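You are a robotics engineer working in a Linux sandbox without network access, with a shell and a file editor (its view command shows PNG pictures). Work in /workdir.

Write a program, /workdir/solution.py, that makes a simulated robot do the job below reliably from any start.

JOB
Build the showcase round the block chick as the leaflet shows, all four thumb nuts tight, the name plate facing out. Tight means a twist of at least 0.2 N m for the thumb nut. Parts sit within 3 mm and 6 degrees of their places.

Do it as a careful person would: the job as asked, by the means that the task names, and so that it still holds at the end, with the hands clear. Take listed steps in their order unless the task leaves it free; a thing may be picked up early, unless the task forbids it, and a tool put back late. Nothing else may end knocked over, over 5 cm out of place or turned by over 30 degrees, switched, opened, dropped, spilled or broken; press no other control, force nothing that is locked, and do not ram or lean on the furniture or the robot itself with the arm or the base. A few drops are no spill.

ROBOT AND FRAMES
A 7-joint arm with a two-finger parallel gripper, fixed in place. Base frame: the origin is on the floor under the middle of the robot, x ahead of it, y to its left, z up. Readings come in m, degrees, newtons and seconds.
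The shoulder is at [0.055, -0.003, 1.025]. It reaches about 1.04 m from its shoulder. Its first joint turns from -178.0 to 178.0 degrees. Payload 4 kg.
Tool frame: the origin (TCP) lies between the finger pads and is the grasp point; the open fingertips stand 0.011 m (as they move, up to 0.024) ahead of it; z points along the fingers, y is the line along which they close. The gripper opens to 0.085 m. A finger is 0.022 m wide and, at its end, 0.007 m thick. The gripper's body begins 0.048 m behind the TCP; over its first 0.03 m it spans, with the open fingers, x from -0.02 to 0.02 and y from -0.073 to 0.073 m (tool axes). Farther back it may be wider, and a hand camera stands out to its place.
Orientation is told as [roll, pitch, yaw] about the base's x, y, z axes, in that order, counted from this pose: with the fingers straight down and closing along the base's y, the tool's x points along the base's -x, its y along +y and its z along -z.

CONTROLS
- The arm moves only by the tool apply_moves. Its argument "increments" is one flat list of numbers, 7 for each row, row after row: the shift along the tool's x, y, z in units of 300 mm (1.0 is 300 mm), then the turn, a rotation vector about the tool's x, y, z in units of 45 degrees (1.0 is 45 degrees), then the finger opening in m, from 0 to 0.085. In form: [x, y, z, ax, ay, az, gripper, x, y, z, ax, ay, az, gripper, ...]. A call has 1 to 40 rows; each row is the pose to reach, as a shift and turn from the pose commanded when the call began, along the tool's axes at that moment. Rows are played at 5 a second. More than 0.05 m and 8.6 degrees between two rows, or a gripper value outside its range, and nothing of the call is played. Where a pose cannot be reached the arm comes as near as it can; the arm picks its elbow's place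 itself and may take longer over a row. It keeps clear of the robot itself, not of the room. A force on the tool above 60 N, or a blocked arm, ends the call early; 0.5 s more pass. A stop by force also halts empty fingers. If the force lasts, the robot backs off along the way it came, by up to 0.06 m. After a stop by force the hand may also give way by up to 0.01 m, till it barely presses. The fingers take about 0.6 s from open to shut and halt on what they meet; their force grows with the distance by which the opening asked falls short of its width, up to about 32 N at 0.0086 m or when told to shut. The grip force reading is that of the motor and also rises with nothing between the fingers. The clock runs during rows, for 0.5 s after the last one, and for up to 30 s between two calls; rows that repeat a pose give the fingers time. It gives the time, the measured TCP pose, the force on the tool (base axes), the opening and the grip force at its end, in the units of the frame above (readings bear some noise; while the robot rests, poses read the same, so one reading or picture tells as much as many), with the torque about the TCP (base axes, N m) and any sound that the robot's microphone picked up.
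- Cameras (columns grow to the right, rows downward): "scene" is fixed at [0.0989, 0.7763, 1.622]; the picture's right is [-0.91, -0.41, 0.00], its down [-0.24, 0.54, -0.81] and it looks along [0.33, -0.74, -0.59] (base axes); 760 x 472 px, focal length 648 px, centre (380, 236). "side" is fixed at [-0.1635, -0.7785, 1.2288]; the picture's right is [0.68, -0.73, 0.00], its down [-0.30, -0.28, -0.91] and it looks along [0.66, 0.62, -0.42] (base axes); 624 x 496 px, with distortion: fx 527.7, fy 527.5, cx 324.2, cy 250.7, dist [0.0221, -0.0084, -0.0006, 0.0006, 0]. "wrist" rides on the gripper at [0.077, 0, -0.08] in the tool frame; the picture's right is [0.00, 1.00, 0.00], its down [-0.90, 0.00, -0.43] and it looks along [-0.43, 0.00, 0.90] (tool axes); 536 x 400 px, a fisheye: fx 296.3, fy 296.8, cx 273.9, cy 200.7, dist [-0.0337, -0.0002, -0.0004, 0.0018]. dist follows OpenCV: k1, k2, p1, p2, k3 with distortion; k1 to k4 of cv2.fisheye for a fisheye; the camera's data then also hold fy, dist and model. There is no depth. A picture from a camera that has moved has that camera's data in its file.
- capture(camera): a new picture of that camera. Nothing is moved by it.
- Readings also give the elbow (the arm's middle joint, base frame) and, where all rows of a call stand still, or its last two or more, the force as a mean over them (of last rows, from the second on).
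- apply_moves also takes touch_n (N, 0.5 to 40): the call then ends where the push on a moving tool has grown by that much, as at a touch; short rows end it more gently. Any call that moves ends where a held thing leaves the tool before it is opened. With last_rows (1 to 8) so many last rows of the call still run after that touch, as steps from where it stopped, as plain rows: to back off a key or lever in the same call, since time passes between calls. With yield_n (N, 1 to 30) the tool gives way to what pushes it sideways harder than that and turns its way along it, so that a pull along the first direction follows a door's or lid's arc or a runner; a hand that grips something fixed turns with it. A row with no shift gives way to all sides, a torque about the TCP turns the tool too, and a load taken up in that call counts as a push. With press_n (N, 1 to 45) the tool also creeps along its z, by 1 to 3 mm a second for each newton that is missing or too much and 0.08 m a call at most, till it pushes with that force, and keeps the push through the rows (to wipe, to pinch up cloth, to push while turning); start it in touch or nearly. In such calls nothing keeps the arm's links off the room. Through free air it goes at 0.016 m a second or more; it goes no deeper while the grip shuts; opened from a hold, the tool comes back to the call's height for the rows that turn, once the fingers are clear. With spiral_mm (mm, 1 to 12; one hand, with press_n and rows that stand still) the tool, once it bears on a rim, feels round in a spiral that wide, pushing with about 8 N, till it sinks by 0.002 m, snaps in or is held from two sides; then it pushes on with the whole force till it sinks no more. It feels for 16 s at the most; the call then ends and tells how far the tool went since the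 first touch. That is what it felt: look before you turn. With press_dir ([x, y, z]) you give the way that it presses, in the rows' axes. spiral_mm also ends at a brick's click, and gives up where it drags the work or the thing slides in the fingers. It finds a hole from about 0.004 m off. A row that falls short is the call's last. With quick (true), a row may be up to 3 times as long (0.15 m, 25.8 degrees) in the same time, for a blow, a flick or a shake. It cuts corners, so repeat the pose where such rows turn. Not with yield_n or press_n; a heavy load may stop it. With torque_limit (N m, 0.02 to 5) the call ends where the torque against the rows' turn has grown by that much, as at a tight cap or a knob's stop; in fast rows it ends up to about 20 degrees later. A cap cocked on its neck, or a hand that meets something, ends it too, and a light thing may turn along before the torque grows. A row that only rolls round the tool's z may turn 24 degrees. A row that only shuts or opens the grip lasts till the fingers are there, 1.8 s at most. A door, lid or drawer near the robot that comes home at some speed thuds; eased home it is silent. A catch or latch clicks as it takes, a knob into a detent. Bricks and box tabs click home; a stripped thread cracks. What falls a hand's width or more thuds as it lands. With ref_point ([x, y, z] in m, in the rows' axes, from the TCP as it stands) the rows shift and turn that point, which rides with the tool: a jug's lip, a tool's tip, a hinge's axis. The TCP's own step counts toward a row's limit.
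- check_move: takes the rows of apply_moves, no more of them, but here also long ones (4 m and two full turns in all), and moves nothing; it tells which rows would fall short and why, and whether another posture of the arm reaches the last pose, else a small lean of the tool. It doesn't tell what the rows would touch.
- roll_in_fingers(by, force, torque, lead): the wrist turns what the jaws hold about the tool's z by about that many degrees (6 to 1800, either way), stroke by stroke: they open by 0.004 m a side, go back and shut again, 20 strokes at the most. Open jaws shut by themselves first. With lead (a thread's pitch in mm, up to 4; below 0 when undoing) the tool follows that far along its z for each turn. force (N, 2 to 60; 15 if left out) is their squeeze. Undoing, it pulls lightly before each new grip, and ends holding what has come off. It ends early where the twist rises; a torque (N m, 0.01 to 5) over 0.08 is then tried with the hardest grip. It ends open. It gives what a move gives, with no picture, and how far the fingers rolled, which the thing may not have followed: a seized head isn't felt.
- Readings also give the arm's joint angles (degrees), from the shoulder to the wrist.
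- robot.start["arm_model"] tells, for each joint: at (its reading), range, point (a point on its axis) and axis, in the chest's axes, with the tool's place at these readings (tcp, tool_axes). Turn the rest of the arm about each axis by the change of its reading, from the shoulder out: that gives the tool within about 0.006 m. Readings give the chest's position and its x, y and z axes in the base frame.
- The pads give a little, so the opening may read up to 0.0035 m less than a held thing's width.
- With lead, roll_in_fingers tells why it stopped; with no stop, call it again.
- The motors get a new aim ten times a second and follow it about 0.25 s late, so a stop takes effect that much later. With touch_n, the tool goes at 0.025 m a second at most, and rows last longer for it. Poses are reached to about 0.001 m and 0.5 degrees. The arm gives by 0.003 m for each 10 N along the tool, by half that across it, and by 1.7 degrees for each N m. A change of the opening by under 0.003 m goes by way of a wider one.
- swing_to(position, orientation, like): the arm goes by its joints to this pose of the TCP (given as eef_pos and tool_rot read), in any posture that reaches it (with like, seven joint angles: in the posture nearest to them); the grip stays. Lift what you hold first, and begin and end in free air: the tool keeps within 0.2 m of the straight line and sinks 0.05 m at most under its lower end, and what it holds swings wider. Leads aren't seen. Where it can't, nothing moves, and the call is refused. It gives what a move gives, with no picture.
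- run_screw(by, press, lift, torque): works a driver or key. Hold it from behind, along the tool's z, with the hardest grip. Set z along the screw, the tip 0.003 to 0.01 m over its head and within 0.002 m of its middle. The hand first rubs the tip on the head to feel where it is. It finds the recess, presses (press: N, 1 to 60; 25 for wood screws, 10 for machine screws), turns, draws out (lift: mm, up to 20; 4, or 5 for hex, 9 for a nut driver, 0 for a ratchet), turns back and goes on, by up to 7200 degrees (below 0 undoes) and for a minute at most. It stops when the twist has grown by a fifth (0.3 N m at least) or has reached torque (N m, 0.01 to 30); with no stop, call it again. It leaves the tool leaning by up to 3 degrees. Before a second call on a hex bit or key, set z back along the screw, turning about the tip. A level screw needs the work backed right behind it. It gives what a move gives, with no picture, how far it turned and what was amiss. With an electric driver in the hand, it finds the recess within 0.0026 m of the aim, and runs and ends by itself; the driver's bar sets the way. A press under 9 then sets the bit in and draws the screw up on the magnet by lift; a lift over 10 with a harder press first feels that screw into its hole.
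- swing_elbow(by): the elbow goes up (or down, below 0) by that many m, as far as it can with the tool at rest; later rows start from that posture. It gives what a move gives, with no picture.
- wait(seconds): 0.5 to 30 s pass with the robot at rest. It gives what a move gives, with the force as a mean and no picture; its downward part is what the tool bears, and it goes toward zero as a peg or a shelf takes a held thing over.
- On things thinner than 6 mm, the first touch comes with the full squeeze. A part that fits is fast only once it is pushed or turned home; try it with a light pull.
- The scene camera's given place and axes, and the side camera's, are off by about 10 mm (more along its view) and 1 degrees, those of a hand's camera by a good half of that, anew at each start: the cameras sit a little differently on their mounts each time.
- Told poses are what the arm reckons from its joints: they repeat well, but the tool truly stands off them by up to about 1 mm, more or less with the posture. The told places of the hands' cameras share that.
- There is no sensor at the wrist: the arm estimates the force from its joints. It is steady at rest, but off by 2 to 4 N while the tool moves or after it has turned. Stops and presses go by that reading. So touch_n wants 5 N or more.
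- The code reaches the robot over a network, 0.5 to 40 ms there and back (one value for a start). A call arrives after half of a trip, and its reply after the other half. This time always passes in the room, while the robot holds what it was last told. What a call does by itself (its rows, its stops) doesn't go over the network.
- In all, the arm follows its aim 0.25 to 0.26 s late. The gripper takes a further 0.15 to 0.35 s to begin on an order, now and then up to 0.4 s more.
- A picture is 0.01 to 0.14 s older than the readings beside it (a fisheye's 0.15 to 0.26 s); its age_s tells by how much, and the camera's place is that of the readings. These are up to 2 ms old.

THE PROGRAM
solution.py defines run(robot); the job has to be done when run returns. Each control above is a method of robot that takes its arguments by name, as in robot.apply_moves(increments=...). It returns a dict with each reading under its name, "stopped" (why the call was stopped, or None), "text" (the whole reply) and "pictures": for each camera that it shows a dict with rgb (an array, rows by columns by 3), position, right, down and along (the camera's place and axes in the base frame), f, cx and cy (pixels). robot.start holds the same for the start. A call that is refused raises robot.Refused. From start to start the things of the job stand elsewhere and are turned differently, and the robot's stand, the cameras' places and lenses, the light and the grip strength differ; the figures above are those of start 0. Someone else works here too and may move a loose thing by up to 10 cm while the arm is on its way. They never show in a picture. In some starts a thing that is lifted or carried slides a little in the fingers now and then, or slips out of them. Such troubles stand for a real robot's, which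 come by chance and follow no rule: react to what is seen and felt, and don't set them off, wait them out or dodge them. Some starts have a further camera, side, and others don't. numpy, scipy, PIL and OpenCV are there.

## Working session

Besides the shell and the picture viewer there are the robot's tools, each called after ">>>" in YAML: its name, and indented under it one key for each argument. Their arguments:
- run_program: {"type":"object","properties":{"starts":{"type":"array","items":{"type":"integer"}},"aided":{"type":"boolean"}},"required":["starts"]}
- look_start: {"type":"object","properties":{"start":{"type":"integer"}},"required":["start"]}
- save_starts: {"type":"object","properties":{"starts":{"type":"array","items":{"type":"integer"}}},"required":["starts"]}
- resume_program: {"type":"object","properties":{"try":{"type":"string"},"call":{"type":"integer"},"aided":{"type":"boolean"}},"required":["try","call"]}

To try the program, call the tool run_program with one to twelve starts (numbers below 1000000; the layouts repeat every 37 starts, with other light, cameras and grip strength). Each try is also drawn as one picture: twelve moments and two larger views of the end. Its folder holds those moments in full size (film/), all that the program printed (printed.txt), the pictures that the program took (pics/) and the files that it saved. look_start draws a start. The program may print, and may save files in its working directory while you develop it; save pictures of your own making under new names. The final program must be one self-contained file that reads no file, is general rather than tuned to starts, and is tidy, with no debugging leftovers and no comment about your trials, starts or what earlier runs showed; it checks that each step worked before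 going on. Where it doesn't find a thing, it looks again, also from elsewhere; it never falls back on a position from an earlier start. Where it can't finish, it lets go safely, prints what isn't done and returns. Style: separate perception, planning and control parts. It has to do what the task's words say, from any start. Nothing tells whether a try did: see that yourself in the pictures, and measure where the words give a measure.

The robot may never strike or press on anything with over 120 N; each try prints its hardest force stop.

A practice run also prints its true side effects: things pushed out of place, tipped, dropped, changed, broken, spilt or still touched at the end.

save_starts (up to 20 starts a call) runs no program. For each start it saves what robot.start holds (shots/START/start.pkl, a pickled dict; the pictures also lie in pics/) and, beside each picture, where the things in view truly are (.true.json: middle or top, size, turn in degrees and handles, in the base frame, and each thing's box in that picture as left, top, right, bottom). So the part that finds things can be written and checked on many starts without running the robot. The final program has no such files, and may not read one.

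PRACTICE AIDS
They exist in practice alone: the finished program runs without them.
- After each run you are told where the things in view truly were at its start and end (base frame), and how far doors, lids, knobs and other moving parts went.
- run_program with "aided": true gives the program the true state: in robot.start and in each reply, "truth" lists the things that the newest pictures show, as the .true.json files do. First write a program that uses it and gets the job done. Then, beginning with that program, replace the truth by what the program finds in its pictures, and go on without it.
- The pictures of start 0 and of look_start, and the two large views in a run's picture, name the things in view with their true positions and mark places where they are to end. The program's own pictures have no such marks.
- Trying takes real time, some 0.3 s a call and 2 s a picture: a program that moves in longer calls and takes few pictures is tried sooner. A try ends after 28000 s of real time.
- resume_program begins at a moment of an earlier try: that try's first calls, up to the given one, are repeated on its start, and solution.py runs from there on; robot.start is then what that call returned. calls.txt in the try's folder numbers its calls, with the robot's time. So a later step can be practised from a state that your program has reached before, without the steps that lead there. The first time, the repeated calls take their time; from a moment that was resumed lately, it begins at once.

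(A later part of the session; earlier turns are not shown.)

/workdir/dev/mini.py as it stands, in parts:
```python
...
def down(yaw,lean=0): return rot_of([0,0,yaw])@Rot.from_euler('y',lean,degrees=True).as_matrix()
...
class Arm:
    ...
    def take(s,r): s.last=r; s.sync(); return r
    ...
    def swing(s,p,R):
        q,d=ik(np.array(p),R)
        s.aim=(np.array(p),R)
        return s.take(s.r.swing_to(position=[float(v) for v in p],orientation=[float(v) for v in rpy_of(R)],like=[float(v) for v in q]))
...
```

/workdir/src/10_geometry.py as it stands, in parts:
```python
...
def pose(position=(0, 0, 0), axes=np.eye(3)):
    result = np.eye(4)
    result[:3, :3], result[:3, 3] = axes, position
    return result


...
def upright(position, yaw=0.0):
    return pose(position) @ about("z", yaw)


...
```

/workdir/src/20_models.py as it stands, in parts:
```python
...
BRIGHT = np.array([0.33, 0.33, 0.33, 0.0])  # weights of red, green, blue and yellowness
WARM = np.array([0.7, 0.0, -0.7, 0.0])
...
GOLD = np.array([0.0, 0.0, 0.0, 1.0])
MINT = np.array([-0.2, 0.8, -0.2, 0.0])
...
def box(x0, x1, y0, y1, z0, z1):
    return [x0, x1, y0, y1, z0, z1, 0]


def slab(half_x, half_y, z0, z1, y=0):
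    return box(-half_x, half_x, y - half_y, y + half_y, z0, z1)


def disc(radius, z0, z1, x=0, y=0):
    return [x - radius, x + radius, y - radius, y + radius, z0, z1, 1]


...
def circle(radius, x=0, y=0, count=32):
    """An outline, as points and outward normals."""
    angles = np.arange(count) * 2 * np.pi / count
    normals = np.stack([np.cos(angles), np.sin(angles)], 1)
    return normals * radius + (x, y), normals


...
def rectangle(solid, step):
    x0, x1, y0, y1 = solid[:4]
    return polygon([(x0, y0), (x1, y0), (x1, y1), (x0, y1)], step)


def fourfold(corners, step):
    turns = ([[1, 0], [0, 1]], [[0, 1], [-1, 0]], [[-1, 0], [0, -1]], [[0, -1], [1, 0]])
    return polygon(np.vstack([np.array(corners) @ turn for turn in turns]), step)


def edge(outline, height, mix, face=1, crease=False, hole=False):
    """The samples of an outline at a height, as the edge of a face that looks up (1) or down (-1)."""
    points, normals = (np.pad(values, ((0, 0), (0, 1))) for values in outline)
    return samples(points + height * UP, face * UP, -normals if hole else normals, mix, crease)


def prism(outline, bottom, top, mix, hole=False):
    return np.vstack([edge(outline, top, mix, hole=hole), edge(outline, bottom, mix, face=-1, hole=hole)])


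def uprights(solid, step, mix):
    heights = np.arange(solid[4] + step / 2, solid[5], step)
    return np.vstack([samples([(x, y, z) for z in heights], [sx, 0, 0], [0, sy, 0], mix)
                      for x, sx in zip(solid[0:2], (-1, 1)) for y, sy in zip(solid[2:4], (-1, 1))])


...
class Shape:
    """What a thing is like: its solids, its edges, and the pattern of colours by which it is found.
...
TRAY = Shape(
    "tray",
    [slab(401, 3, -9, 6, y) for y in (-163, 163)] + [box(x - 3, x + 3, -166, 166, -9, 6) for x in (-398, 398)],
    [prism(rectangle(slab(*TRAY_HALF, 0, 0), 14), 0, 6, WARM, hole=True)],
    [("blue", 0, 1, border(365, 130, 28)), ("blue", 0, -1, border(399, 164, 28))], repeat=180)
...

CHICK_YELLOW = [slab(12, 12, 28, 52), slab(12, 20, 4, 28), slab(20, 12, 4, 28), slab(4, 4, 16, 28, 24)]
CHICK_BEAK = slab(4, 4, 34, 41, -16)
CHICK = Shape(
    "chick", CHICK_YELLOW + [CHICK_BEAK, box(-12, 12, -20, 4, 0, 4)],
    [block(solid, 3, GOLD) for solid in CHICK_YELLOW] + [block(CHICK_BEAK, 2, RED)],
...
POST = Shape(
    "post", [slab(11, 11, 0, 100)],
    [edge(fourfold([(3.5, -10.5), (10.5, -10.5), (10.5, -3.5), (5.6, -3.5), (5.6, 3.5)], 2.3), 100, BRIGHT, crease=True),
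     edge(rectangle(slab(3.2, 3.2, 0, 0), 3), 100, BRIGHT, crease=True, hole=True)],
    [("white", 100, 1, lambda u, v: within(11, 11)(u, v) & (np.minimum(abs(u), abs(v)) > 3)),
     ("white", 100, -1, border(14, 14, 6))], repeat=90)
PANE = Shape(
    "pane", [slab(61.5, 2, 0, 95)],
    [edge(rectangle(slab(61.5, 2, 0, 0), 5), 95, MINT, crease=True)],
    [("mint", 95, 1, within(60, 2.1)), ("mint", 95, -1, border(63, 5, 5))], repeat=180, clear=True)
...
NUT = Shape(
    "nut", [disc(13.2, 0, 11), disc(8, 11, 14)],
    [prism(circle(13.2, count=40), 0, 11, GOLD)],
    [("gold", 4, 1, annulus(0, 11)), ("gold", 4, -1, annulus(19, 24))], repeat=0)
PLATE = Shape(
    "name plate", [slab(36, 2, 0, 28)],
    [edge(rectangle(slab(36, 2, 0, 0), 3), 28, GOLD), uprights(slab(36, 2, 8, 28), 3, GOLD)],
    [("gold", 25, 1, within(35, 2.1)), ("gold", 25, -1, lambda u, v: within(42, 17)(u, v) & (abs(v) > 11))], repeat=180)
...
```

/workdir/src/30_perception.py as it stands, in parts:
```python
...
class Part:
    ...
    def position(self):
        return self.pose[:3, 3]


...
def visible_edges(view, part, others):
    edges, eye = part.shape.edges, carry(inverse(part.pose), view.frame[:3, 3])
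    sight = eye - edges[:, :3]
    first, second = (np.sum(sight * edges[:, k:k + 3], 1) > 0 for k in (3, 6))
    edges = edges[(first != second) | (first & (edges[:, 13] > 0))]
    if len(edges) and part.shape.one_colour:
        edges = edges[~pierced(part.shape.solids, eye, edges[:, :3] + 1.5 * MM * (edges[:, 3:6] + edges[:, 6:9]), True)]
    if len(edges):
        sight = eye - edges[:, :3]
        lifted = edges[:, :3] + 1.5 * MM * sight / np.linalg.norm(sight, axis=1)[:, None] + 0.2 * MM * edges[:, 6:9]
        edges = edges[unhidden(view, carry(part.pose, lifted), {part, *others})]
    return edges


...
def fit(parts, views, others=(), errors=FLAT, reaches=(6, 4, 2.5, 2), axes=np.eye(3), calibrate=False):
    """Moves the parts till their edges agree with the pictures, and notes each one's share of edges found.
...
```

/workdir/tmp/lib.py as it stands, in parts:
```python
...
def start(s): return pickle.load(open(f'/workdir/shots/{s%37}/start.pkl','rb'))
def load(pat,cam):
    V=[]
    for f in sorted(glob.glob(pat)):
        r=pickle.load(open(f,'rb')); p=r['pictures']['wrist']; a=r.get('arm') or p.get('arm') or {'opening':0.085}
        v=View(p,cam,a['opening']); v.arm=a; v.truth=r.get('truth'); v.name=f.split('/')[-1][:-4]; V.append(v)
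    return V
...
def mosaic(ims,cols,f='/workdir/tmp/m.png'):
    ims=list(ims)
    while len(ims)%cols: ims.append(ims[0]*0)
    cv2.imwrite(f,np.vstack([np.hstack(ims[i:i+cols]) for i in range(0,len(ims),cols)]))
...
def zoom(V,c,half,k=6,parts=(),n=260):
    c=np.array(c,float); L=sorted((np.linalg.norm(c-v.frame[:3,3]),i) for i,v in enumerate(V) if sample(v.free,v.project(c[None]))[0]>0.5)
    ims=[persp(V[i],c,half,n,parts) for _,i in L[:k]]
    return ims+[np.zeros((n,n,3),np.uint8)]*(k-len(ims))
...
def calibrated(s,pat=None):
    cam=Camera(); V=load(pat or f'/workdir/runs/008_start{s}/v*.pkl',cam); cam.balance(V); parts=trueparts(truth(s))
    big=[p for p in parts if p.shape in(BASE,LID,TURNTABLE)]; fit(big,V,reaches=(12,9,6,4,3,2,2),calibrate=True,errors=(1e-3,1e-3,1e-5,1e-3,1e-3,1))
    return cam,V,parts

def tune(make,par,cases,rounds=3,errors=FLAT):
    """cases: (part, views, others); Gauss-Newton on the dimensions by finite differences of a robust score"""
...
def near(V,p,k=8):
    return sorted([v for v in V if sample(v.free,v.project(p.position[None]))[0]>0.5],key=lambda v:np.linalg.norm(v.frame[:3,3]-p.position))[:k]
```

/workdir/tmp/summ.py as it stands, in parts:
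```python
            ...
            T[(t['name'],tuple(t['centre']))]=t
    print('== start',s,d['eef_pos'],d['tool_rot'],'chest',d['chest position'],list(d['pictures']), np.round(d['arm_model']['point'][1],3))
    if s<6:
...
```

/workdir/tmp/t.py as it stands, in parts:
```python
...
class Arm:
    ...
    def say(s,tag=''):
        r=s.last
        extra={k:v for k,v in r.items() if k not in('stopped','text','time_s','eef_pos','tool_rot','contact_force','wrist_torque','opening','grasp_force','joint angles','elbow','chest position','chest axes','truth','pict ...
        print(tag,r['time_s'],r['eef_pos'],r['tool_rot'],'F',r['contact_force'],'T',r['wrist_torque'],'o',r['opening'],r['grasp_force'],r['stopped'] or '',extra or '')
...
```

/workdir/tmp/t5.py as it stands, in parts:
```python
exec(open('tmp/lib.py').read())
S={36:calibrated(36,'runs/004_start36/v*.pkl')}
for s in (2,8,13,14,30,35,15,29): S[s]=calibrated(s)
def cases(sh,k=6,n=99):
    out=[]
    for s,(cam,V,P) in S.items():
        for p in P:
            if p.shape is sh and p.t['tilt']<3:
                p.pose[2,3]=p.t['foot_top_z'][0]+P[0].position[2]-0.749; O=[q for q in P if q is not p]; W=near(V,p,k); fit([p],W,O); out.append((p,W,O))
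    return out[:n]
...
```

View /workdir/tmp/m.png

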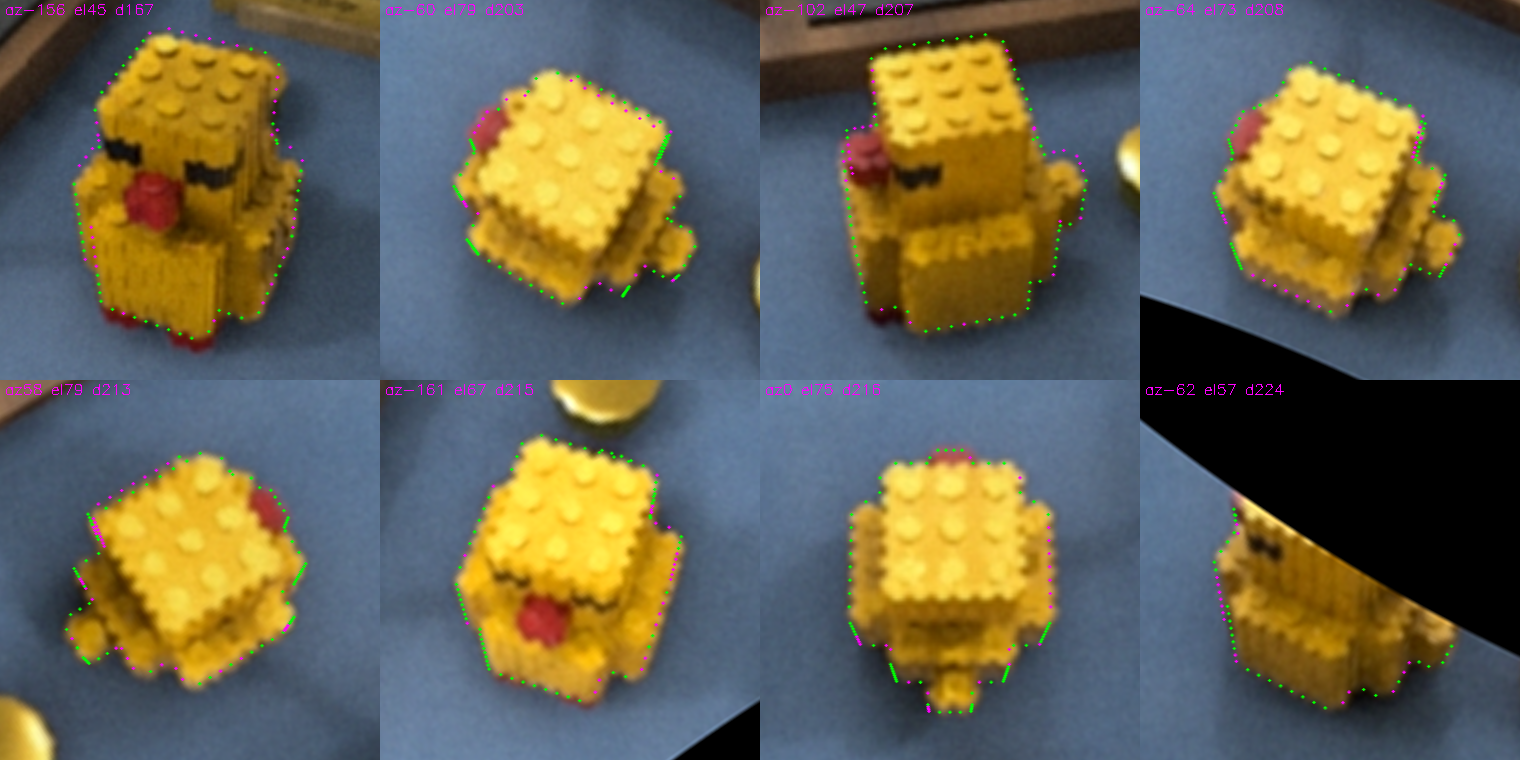

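```bash
cd /workdir; python3 - <<'E'
s=open('src/20_models.py').read()
s=s.replace("CHICK_YELLOW = [slab(12, 12, 28, 52), slab(12, 20, 4, 28), slab(20, 12, 4, 28), slab(4, 4, 16, 28, 24)]","CHICK_YELLOW = [slab(12.8, 12.8, 30, 54), slab(12.4, 20.6, 5, 30), slab(20.4, 12.5, 5, 30), slab(4.5, 4.5, 14, 29, 24)]").replace("slab(4, 4, 34, 41, -16)","slab(4, 4, 34, 43, -16)").replace("box(-12, 12, -20, 4, 0, 4)","box(-12, 12, -20, 4, 0, 5)")
open('src/20_models.py','w').write(s)
s=open('src/30_perception.py').read()
s=s.replace('''    first, second = (np.sum(sight * edges[:, k:k + 3], 1) > 0 for k in (3, 6))
    edges = edges[(first != second) | (first & (edges[:, 13] > 0))]
''','''    first, second = (np.sum(sight * edges[:, k:k + 3], 1) / np.linalg.norm(sight, axis=1) for k in (3, 6))
    shows = (first * second < 0) | ((first > 0) & (edges[:, 13] > 0))
    edges = edges[shows & (np.hypot(first, second) > 0.25)]
''')
open('src/30_perception.py','w').write(s)
E
cat > tmp/t6.py <<'E'
exec(open('tmp/lib.py').read())
print(start(0)['arm_model']); print([k for k in start(0)])
print({(tuple(start(s)['chest position']),tuple(np.round(start(s)['eef_pos'],2))) for s in range(37)})
S={36:calibrated(36,'runs/004_start36/v*.pkl')}
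for s in (2,8,13,14,30,35): S[s]=calibrated(s)
def cases(sh,k=6,n=99):
    out=[]
    for s,(cam,V,P) in S.items():
        for p in P:
            if p.shape is sh and p.t['tilt']<3:
                p.pose[2,3]=p.t['foot_top_z'][0]+P[0].position[2]-0.749; O=[q for q in P if q is not p]; W=near(V,p,k); fit([p],W,O); out.append((p,W,O))
    return out[:n]
C=[]
for s,(cam,V,P) in list(S.items())[:4]:
    posts=[p for p in P if p.shape is POST]; t=Part(TRAY,upright([*np.mean([p.position[:2] for p in posts],0),P[0].position[2]],posts[0].t['yaw'])@pose([0.17,0,0])); fit([t],V[::1+len(V)//15],P); C.append((t,V[::1+len(V)//15],P))
tune(lambda a,b,h:Shape('t',[slab(1,1,0,1)],[prism(rectangle(slab(a,b,0,0),14),0,h,WARM,hole=True)]),dict(a=395,b=160,h=6),C)
tune(lambda r,h,b:Shape('n',[disc(13.2,0,11)],[prism(circle(r,count=40),b,h,GOLD)]),dict(r=13.2,h=11,b=0),cases(NUT))
tune(lambda l,w,h:Shape('n',[slab(36,2,0,28)],[edge(rectangle(slab(l,w,0,0),3),h,GOLD),uprights(slab(l,w,8,28),3,GOLD)]),dict(l=36,w=2,h=28),cases(PLATE))
tune(lambda l,w,h:Shape('n',[slab(36,2,0,28)],[edge(rectangle(slab(l,w,0,0),5),h,MINT,crease=True)]),dict(l=61.5,w=2,h=95),cases(PANE,4)[::3])
tune(lambda w,s,d,b,h:Shape('n',[slab(11,11,0,99)],[edge(fourfold([(s,-w),(w,-w),(w,-s),(d,-s),(d,s)],2.0),h,BRIGHT,crease=True),edge(rectangle(slab(b,b,0,0),2.5),h,BRIGHT,crease=True,hole=True)]),dict(w=10.5,s=3.5,d=5.6,b=3.2,h=100),cases(POST,4)[::3],2)
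cam,V,P=S[36]; W=load('runs/006_start36/s5[16]*.pkl',cam)+load('runs/006_start36/s48*.pkl',cam)+load('runs/006_start36/s3[16]*.pkl',cam)
mosaic(zoom(V,[0.585,-0.165,0.76],0.045,8,n=380)+zoom(W,[0.505,0.29,0.755],0.06,2,n=380)+zoom(W,[0.44,0.155,0.755],0.03,2,n=380),4)
E
time python3 tmp/t6.py
```

```text
{'at': [-61.67, 13.2, 2.92, 81.31, -0.66, 85.49, -115.39], 'range': [[-175.0, 175.0], [-126.0, 126.0], [-175.0, 175.0], [2.0, 145.0], [-175.0, 175.0], [-117.0, 117.0], [-175.0, 175.0]], 'point': [[0.06, 0.0, -0.1284], [0.0553, -0.0025, 0.0], [0.0725, -0.0479, 0.2048], [0.101, -0.0874, 0.4096], [0.196, -0.2723, 0.3932], [0.2416, -0.3676, 0.3849], [0.2417, -0.3676, 0.2174]], 'axis': [[0.0, 0.0, 1.0], [0.8802, 0.4746, 0.0], [-0.1084, 0.201, -0.9736], [0.9026, 0.4304, -0.0116], [-0.4283, 0.9002, 0.0783], [0.903, 0.4296, -0.0002], [0.0001, 0.0003, 1.0]], 'slides': [False, False, False, False, False, False, False], 'tcp': [0.2417, -0.3676, 0.0754], 'tool_axes': [[-1.0, -0.001, 0.0001], [-0.001, 1.0, -0.0003], [-0.0001, -0.0003, -1.0]]}
['stopped', 'text', 'time_s', 'eef_pos', 'tool_rot', 'contact_force', 'wrist_torque', 'opening', 'grasp_force', 'joint angles', 'elbow', 'chest position', 'chest axes', 'pictures', 'arm_model']
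{((-0.0, -0.0, 1.0249), (np.float64(0.46), np.float64(0.0), np.float64(1.09))), ((-0.0, 0.0001, 1.0248), (np.float64(0.25), np.float64(0.38), np.float64(1.01))), ((-0.0, -0.0001, 1.0248), (np.float64(0.46), np.float64(0.04), np.float64(1.09))), ((0.0001, -0.0001, 1.0248), (np.float64(0.2), np.float64(0.44), np.float64(1.05))), ((0.0001, -0.0, 1.025), (np.float64(0.46), np.float64(0.02), np.float64(1.05))), ((0.0, 0.0, 1.0249), (np.float64(0.52), np.float64(-0.16), np.float64(1.0))), ((-0.0001, -0.0, 1.0247), (np.float64(0.27), np.float64(0.37), np.float64(1.09))), ((-0.0001, 0.0, 1.0248), (np.float64(0.17), np.float64(0.39), np.float64(1.02))), ((-0.0001, -0.0001, 1.0248), (np.float64(0.21), np.float64(0.38), np.float64(1.1))), ((-0.0001, 0.0001, 1.0247), (np.float64(0.07), np.float64(0.37), np.float64(1.09))), ((0.0, -0.0001, 1.0248), (np.float64(0.08), np.float64(0.45), np.float64(1.04))), ((0.0001, -0.0001, 1.0248), (np.float64(0.47), np.float64(0.04), np.float64(1.02))), ((-0.0001, 0.0001, 1.0246), (np.float64(0.11), np.float64(0.36), np.float64(1.08))), ((-0.0, 0.0, 1.025), (np.float64(0.43), np.float64(0.13), np.float64(1.02))), ((-0.0001, 0.0001, 1.0248), (np.float64(0.43), np.float64(0.2), np.float64(1.09))), ((-0.0001, 0.0001, 1.0247), (np.float64(0.52), np.float64(0.0), np.float64(0.99))), ((0.0001, -0.0, 1.0246), (np.float64(0.54), np.float64(0.07), np.float64(0.99))), ((0.0002, -0.0002, 1.0248), (np.float64(0.39), np.float64(0.35), np.float64(1.0))), ((0.0, 0.0, 1.0248), (np.float64(0.24), np.float64(-0.37), np.float64(1.1))), ((-0.0001, -0.0001, 1.0246), (np.float64(0.45), np.float64(-0.07), np.float64(1.06))), ((0.0001, 0.0001, 1.0247), (np.float64(0.34), np.float64(0.31), np.float64(1.06))), ((-0.0002, -0.0002, 1.0245), (np.float64(0.49), np.float64(-0.09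), np.float64(1.03))), ((0.0001, 0.0001, 1.0246), (np.float64(0.32), np.float64(0.33), np.float64(1.01))), ((-0.0, -0.0001, 1.0248), (np.float64(0.47), np.float64(-0.02), np.float64(1.04))), ((0.0, 0.0, 1.0248), (np.float64(0.4), np.float64(0.22), np.float64(1.1))), ((-0.0001, 0.0001, 1.025), (np.float64(0.43), np.float64(0.05), np.float64(1.1))), ((-0.0, -0.0001, 1.0247), (np.float64(0.28), np.float64(0.36), np.float64(1.1))), ((-0.0001, -0.0, 1.0249), (np.float64(0.49), np.float64(0.04), np.float64(1.02))), ((-0.0, -0.0, 1.0248), (np.float64(0.12), np.float64(0.45), np.float64(1.06))), ((-0.0001, -0.0, 1.0247), (np.float64(0.44), np.float64(-0.21), np.float64(1.05))), ((0.0001, -0.0001, 1.025), (np.float64(0.45), np.float64(0.09), np.float64(1.06))), ((-0.0, -0.0, 1.0248), (np.float64(0.4), np.float64(0.18), np.float64(1.1))), ((-0.0002, -0.0, 1.0248), (np.float64(0.12), np.float64(0.44), np.float64(1.04))), ((0.0001, -0.0001, 1.0248), (np.float64(0.46), np.float64(-0.04), np.float64(1.03))), ((-0.0, -0.0003, 1.0249), (np.float64(0.46), np.float64(-0.0), np.float64(1.05))), ((0.0002, -0.0002, 1.0246), (np.float64(0.46), np.float64(0.29), np.float64(1.03))), ((-0.0, 0.0001, 1.0249), (np.float64(0.54), np.float64(0.01), np.float64(1.0)))}
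start 0.451
0.543 {'a': 390.5, 'b': 161.75, 'h': 6}
start 0.413
0.533 {'r': 11.45, 'h': 12, 'b': 0}
start 0.638
0.692 {'l': 36, 'w': 2.5, 'h': 26.75}
start 0.677
0.802 {'l': 61.75, 'w': 2.25, 'h': 95.75}
start 0.57
0.609 {'w': 10.0, 's': 3.75, 'd': 5.85, 'b': 3.2, 'h': 100.75}
real	0m31.102s
user	0m40.468s
sys	0m0.728s
```

View /workdir/tmp/m.png

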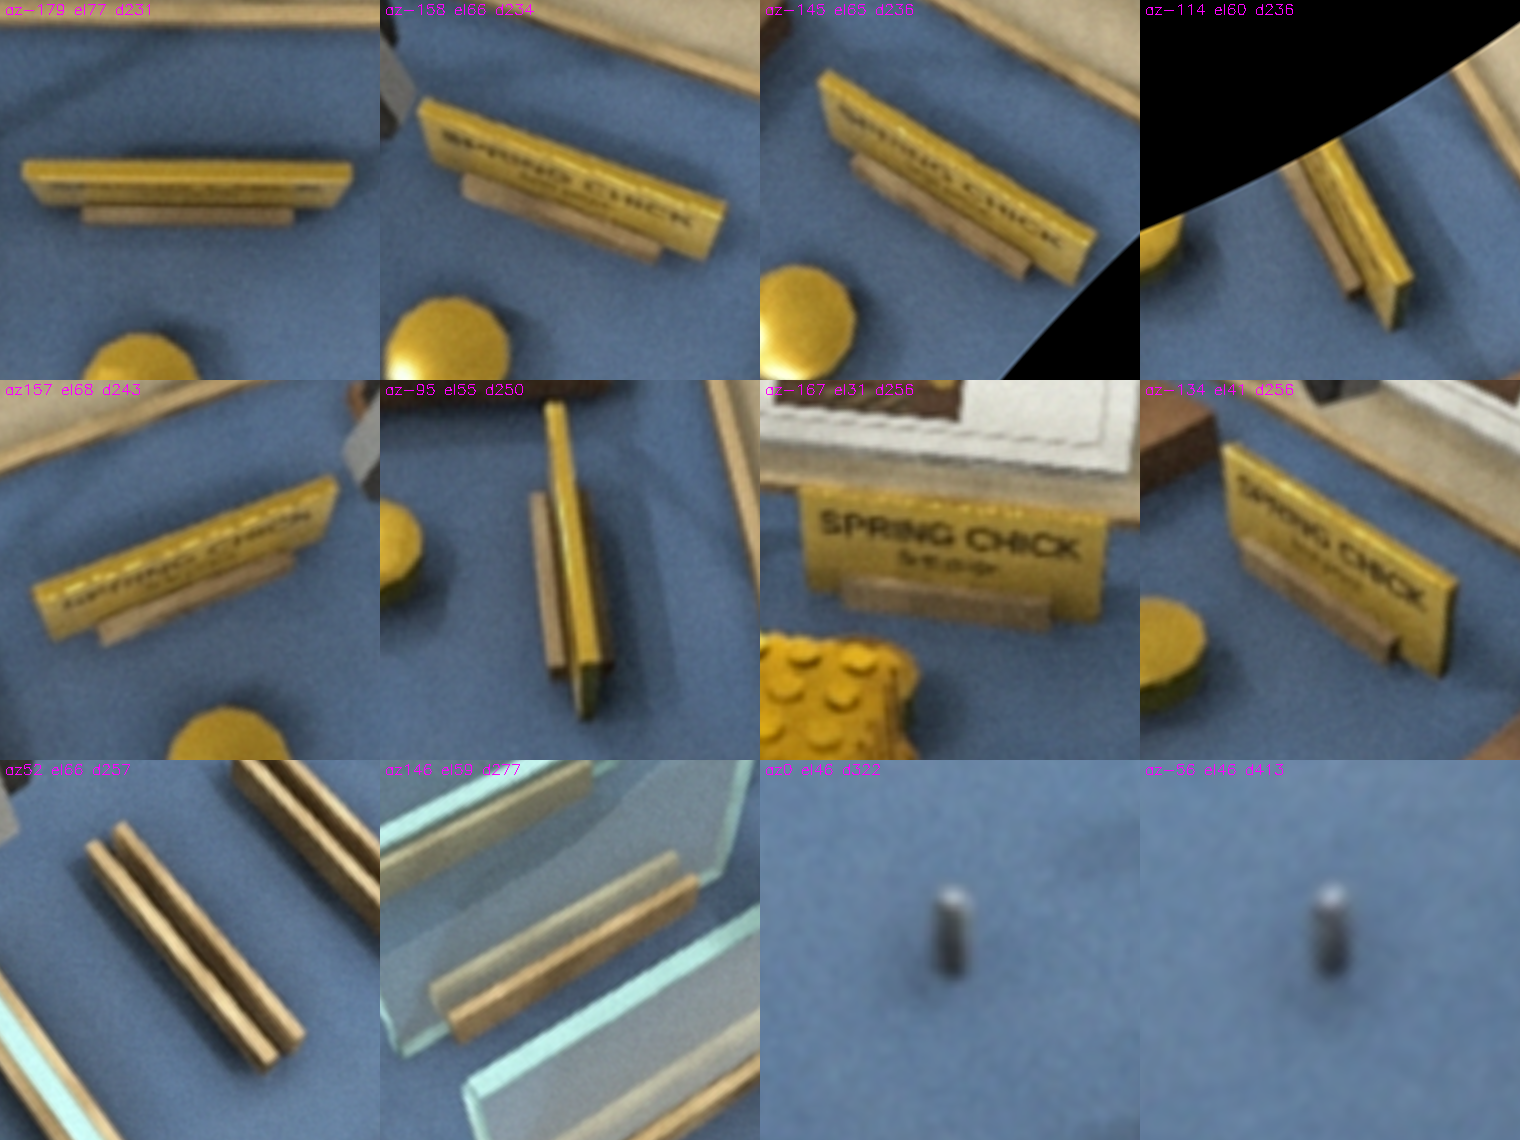

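```bash
cd /workdir; grep -v "^$" runs/006_start36/printed.txt | cut -c1-210 | sed -n '1,12p;16,36p;56,64p'; cat runs/007_start36/printed.txt | cut -c1-330 | head -30
```

```text
bearing shut 21.5 [0.3646, 0.0492, 0.7737] [-0.1, -0.2, 90.3] F [1.6, 3.4, 1.7] T [-0.51, 0.25, -0.12] o 0.0412 30.7  {'mean force': [0.75, 3.83, 1.64]}
   loc [-0.72  1.64 24.7 ]
    [(1.06, 0.17), (0.59, 0.17), (0.56, 0.17), (0.53, 0.17), (0.53, 0.17)]
  down want 0.7940 35.3 [0.5149, -0.0155, 0.7952] [0.0, 0.1, 89.9] F [-0.3, 0.6, -1.1] T [-0.08, 0.07, -0.08] o 0.0403 29.3 stopped in row 4: the force on the tool changed by as much as was asked; the commanded
    [([0.505, -0.015, 0.816], -90.0, 0), ([0.515, -0.015, 0.776], 45.0, 0)] 62
turntable shut 51.8 [0.38, -0.3249, 0.7777] [0.1, 0.0, -179.7] F [-1.4, 1.8, -0.3] T [-0.29, -0.09, 0.02] o 0.0459 30.5  {'mean force': [-1.2, 1.86, -0.37]}
   loc [-0.    0.05 29.2 ]
    [(1.96, 0.25), (1.38, 0.25), (0.43, 0.25), (0.25, 0.25)]
  down want 0.8095 64.6 [0.5149, -0.0152, 0.8098] [0.2, 0.1, 179.9] F [1.1, -0.7, -0.2] T [0.25, 0.14, 0.05] o 0.0459 30.7 stopped in row 3: the force on the tool changed by as much as was asked; the commanded 
    [([0.505, -0.015, 0.816], -90.0, 0), ([0.515, -0.015, 0.794], -90.0, 0)] 125
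chick shut 79.4 [0.4805, -0.1654, 0.8088] [0.1, -0.2, 179.9] F [-0.3, -1.0, 0.6] T [0.08, -0.12, -0.12] o 0.0239 30.5  {'mean force': [-0.57, -0.9, 0.49]}
   loc [-0.29 -0.5  59.8 ]
post shut 108.1 [0.3693, 0.1558, 0.8409] [0.2, 0.1, 180.0] F [1.5, 0.4, -0.8] T [0.0, 0.34, -0.04] o 0.022 30.6  {'mean force': [1.74, 0.68, -0.75]}
   loc [ 0.54  0.48 91.9 ]
    [(0.58, 0.1), (0.52, 0.14), (1.16, 0.14), (0.62, 0.14), (1.02, 0.14)]
  down want 0.8590 125.4 [0.5832, -0.083, 0.859] [-0.1, 0.0, 180.0] F [-3.8, 0.6, 5.6] T [-0.07, -0.15, -0.03] o 0.022 30.8  
    [([0.505, -0.015, 0.816], -90.0, 0), ([0.584, -0.083, 0.817], -90.0, 0)] 275
post shut 140.3 [0.4404, 0.1549, 0.8415] [-0.1, 0.0, 180.0] F [0.5, 0.7, -1.3] T [-0.14, -0.05, 0.03] o 0.022 31.2  {'mean force': [0.16, 0.72, -1.27]}
   loc [-4.00e-01  6.00e-02  9.25e+01]
    [(1.42, 0.1), (0.66, 0.1), (0.75, 0.1), (0.49, 0.1), (0.41, 0.1)]
  down want 0.8590 156.9 [0.5831, 0.0528, 0.8597] [-0.1, 0.0, 180.0] F [-1.5, 0.6, 1.3] T [-0.2, -0.17, 0.06] o 0.022 30.9 stopped in row 24: the force on the tool changed by as much as was asked; the commanded
    [([0.505, -0.015, 0.816], -90.0, 0), ([0.583, 0.053, 0.817], -90.0, 0)] 356
post shut 170.7 [0.51, 0.1552, 0.8409] [0.1, 0.1, 180.0] F [-0.3, 0.4, 0.1] T [0.11, -0.02, -0.04] o 0.022 31.1  {'mean force': [-0.28, 0.67, 0.22]}
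   loc [-1.60e-01  4.00e-02  9.19e+01]
    [(1.16, 0.25), (0.39, 0.22), (0.45, 0.25), (0.73, 0.25), (1.11, 0.25)]
  down want 0.8590 187.7 [0.4466, -0.083, 0.8586] [-0.1, 0.3, -180.0] F [2.4, 1.3, 5.7] T [-0.06, 0.48, 0.0] o 0.022 30.7  
    [([0.505, -0.015, 0.816], -90.0, 0), ([0.446, -0.083, 0.817], -90.0, 0)] 434
post shut 204.1 [0.5795, 0.155, 0.8415] [0.0, -0.1, 180.0] F [2.6, 1.7, -2.2] T [-0.36, 0.52, -0.1] o 0.022 31.1  {'mean force': [2.66, 1.78, -2.28]}
   loc [ 0.66 -0.   92.5 ]
    [(0.6, 0.1), (0.71, 0.1), (0.58, 0.2), (0.64, 0.1), (1.17, 0.1)]
  down want 0.8590 220.8 [0.4468, 0.0529, 0.8593] [0.0, -0.1, 180.0] F [-0.6, -1.5, -0.2] T [0.26, -0.02, -0.05] o 0.022 30.1 stopped in row 24: the force on the tool changed by as much as was asked; the comman
    [([0.505, -0.015, 0.816], -90.0, 0), ([0.447, 0.053, 0.817], -90.0, 0)] 509
pane shut 236.8 [0.3848, 0.2909, 0.8437] [0.1, -0.3, -90.2] F [-0.6, -1.2, 0.4] T [0.08, -0.08, 0.04] o 0.004 26.9  {'mean force': [-0.59, -1.39, 0.53]}
lid shut 369.2 [0.5347, -0.3047, 0.7874] [0.1, 0.0, 179.9] F [-0.6, 0.5, 0.8] T [0.28, 0.14, 0.11] o 0.0335 30.7  {'mean force': [-0.17, 0.59, -1.17]}
   loc [ 0.3   0.23 38.4 ]
    [(0.56, 0.22), (0.73, 0.28), (0.35, 0.3), (0.53, 0.3), (0.43, 0.44)]
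  down want 0.9050 382.8 [0.5155, -0.0152, 0.9055] [0.0, 0.3, -179.9] F [-2.5, 1.8, 4.1] T [-0.39, 0.11, -0.11] o 0.0335 31.2  
    [([0.505, -0.015, 0.816], -90.0, 0), ([0.516, -0.015, 0.883], -90.0, 0)] 900
nut 397.0 [0.2878, -0.2849, 0.7654] [0.0, -0.3, 179.9] F [-1.3, -0.7, -0.8] T [0.26, -0.17, -0.19] o 0.0264 30.6  {'mean force': [-1.05, -0.47, -0.77]}
touch 408.0 [0.4465, -0.0829, 0.9063] [0.1, 0.0, 179.9] F [0.0, 0.2, 0.4] T [0.01, -0.04, 0.03] o 0.0264 30.6 stopped in row 7: the force on the tool changed by as much as was asked; the commanded pose now lies on the row's line, as far along as the tool got {'stopped in row 7': "the force on the tool changed by as much as was a
[('base', [0.505, -0.015, 0.816], -90.0, 0), (' lid', [0.516, -0.016, 0.883], -90.0, 0), (' nut', [0.604, 0.108, 0.756], 14.0, 0), (' nut', [0.447, -0.083, 0.888], 154.0, 0)]
time_s: 458.7 | eef_pos: [0.4479, -0.0829, 0.9049] | tool_rot: [0.3, 0.4, 0.0] | contact_force: [-2.6, -4.0, -1.8] | mean force: [-2.32, -4.56, -1.7] | wrist_torque: [0.54, -0.43, -0.11] | opening: 0.0403 | grasp_force: 0.1 | joint angles: [30.4, 32.4, 63.0, 109.3, -33.6, 59.9, -132.9] | fingers rolled: 720.0 | strokes: 5 335
[('base', [0.505, -0.015, 0.816], -90.0, 0), (' lid', [0.516, -0.016, 0.883], -90.0, 0), (' nut', [0.604, 0.108, 0.756], 14.0, 0), (' nut', [0.447, -0.083, 0.886], 154.0, 0)]
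time_s: 517.7 | eef_pos: [0.4468, -0.083, 0.9025] | tool_rot: [0.9, 0.3, 0.0] | contact_force: [-2.9, -4.8, -0.6] | mean force: [-2.83, -4.75, -0.94] | wrist_torque: [0.72, -0.42, -0.05] | opening: 0.0391 | grasp_force: 0.0 | joint angles: [29.3, 32.1, 61.9, 109.6, -33.7, 59.6, -132.4] | fingers rolled: 720.0 | strokes: 5 676
[('base', [0.505, -0.015, 0.816], -90.0, 0), (' lid', [0.516, -0.016, 0.883], -90.0, 0), (' nut', [0.604, 0.108, 0.756], 14.0, 0), (' nut', [0.447, -0.083, 0.884], 155.0, 0)]
time_s: 576.6 | eef_pos: [0.4476, -0.0833, 0.9004] | tool_rot: [1.4, 0.4, 0.0] | contact_force: [-3.9, -5.6, -1.3] | mean force: [-3.89, -5.56, -1.56] | wrist_torque: [0.85, -0.56, 0.03] | opening: 0.0391 | grasp_force: 0.2 | joint angles: [28.3, 32.3, 61.0, 109.4, -34.0, 59.7, -132.1] | fingers rolled: 720.0 | strokes: 5 1020
[('base', [0.505, -0.015, 0.816], -90.0, 0), (' lid', [0.516, -0.016, 0.883], -90.0, 0), (' nut', [0.604, 0.108, 0.756], 14.0, 0), (' nut', [0.447, -0.083, 0.882], 155.0, 0)]
time_s: 588.8 | eef_pos: [0.448, -0.0836, 0.9005] | tool_rot: [1.0, 1.5, -29.2] | contact_force: [-4.7, -6.8, -0.6] | mean force: [-4.73, -6.97, -0.56] | wrist_torque: [0.9, -0.79, 0.02] | opening: 0.0391 | grasp_force: 0.1 | joint angles: [31.4, 36.4, 68.5, 109.0, -39.0, 64.0, -156.1] | fingers rolled: 21.0 | strokes: 2 | stopp
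[('base', [0.505, -0.015, 0.816], -90.0, 0), (' lid', [0.516, -0.016, 0.883], -90.0, 0), (' nut', [0.604, 0.108, 0.756], 14.0, 0), (' nut', [0.447, -0.083, 0.882], 127.0, 0)]
```

```bash
cd /workdir; cat dev/mini.py > solution.py; cat >> solution.py <<'E'
def run(robot):
    np.set_printoptions(precision=2,suppress=True,linewidth=200)
    a=Arm(robot); a.swing([0.45,0.0,1.0],down(180)); p0,R0_=a.p.copy(),a.R.copy()
    def raw(rows,**kw):
        a.take(robot.apply_moves(increments=[float(v) for r in rows for v in r],**kw))
    def e(p): return np.r_[(a.p-p)*1000,np.degrees(Rot.from_matrix(a.R@R0_.T).as_rotvec())]
    for k in range(6):
        raw([[0.1*i,0.05*i,0.06*i,0,0,0,0.085] for i in (1,2,2)]); e1=e(p0+R0_@np.array([0.06,0.03,0.036]))
        raw([[-0.1*i,-0.05*i,-0.06*i,0,0,0,0.085] for i in (1,2,2)]); print('rel',e1,e(p0))
    for k in range(3):
        raw([[0,0,i*0.002/0.3,0,0,0,0.085] for i in range(1,9)],touch_n=6); e1=e(p0+R0_@np.array([0,0,0.016]))
        raw([[0,0,-0.016/0.3,0,0,0,0.085]]*2); print('down',e1,e(p0))
    for k in range(4):
        raw([[0,0,0,0,0,i*22.5/45*(1 if k%2 else -1)*(1),0.085] for i in range(1,7)]); print('roll',e(p0),a.last['joint angles'],a.last['time_s'])
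    raw([[0,0,0,0,0,0,0.085]]*5); print('still',e(p0))
    r=robot.check_move(increments=[1.5,0,0,0,0,0,0.085]); print({k:v for k,v in r.items() if k!='pictures'})
    r=robot.check_move(increments=[0.2,0,0,0,0,0,0.085]); print({k:v for k,v in r.items() if k!='pictures'})
E
```

```text
(no output)
```

>>> run_program:
  starts: [0]

```text
start 0: the program ran to its end; ended at 41 s after 26 calls; force stops 0; side effects: none; picture: runs/009_start0/film.png
truly, at the start (base frame, m): showcase base middle [0.485, -0.189, 0.816], turned 7.0 degrees; thrust bearing middle [0.469, -0.358, 0.754], turned 166.0 degrees; red turntable middle [0.38, -0.525, 0.762], turned -90.0 degrees; block chick middle [0.532, -0.373, 0.776], turned 7.0 degrees; showcase lid middle [0.535, -0.505, 0.765], turned -90.0 degrees; slotted post middle [0.37, -0.045, 0.799], turned -90.0 degrees; clear pane middle [0.385, 0.09, 0.797], turned -90.0 degrees; slotted post middle [0.44, -0.045, 0.799], turned -90.0 degrees; clear pane middle [0.445, 0.09, 0.797], turned -90.0 degrees; slotted post middle [0.51, -0.045, 0.799], turned -90.0 degrees; clear pane middle [0.505, 0.09, 0.797], turned -90.0 degrees; slotted post middle [0.58, -0.045, 0.799], turned -90.0 degrees; clear pane middle [0.565, 0.09, 0.797], turned -90.0 degrees; name plate middle [0.585, -0.365, 0.763], turned -90.0 degrees; thumb nut middle [0.297, -0.384, 0.747], turned 74.0 degrees; thumb nut middle [0.289, -0.276, 0.747], turned 69.0 degrees
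truly, at the end (base frame, m): showcase base middle [0.485, -0.189, 0.816], turned 7.0 degrees; thrust bearing middle [0.469, -0.358, 0.754], turned 166.0 degrees; red turntable middle [0.38, -0.525, 0.762], turned -90.0 degrees; block chick middle [0.532, -0.373, 0.776], turned 7.0 degrees; showcase lid middle [0.535, -0.505, 0.765], turned -90.0 degrees; slotted post middle [0.37, -0.045, 0.799], turned -90.0 degrees; clear pane middle [0.385, 0.09, 0.797], turned -90.0 degrees; slotted post middle [0.44, -0.045, 0.799], turned -90.0 degrees; clear pane middle [0.445, 0.09, 0.797], turned -90.0 degrees; slotted post middle [0.51, -0.045, 0.799], turned -90.0 degrees; clear pane middle [0.505, 0.09, 0.797], turned -90.0 degrees; slotted post middle [0.58, -0.045, 0.799], turned -90.0 degrees; clear pane middle [0.565, 0.09, 0.797], turned -90.0 degrees; name plate middle [0.585, -0.365, 0.763], turned -90.0 degrees; thumb nut middle [0.297, -0.384, 0.747], turned 74.0 degrees; thumb nut middle [0.289, -0.276, 0.747], turned 69.0 degrees
rel [ 0.89 -0.25  0.67 -0.   -0.2   0.1 ] [ 0.2 -0.6  0.5 -0.  -0.4  0.1]
rel [ 1.09 -0.15  0.57 -0.   -0.2   0.1 ] [ 0.1  0.4  0.4 -0.  -0.4  0.1]
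rel [ 0.79 -0.35  0.67 -0.   -0.2  -0.  ] [ 0.2 -0.8  0.7 -0.  -0.4  0.1]
rel [ 0.89 -0.05  0.87 -0.   -0.2   0.1 ] [ 0.3 -0.2  0.9 -0.  -0.4  0.1]
rel [ 1.49 -0.45  0.97 -0.   -0.2  -0.  ] [ 0.2  0.1  0.5 -0.  -0.4  0.1]
rel [ 0.99 -0.05  1.37 -0.   -0.2   0.1 ] [ 0.3 -0.2  0.1 -0.  -0.4  0.1]
down [ 0.58  0.17  0.4  -0.   -0.3   0.1 ] [ 0.5  0.3  0.8 -0.  -0.3  0.1]
down [ 0.78 -0.23  0.9  -0.   -0.3   0.1 ] [ 0.2  0.1  1.  -0.  -0.3  0.1]
down [ 0.58  0.17  0.5  -0.   -0.3   0.1 ] [ 0.4  0.3  1.  -0.  -0.3  0.1]
roll [  0.5   -0.8    0.7    0.61  -0.53 135.1 ] [-49.1, 51.2, -98.8, 97.6, 50.1, 91.9, 82.6] 32.1
roll [ 0.9  0.1  1.2  0.1 -0.3 -0.2] [0.2, 13.9, 0.7, 99.2, -0.4, 66.9, 0.2] 34.3
roll [  0.5   -0.5    0.2    0.39  -0.72 135.2 ] [-49.2, 51.4, -99.2, 97.9, 50.4, 91.8, 82.4] 36.7
roll [ 0.6  0.6  0.8  0.2 -0.3  0.1] [0.1, 13.9, 0.6, 99.2, -0.5, 66.9, 0.6] 39.0
still [ 0.6  0.2  0.4  0.1 -0.2  0.4]
{'stopped': None, 'text': 'would fall short: row 1 (row 1: joint 4 at its end (1 is at the shoulder); short by 0.162 m and 0.0 degrees; no clear posture reaches the last pose from here)', 'would fall short': 'row 1 (row 1: joint 4 at its end (1 is at the shoulder); short by 0.162 m and 0.0 degrees; no clear posture reaches the last pose from here)'}
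{'stopped': None, 'text': 'every row is in reach', 'every row is in reach': ''}
```

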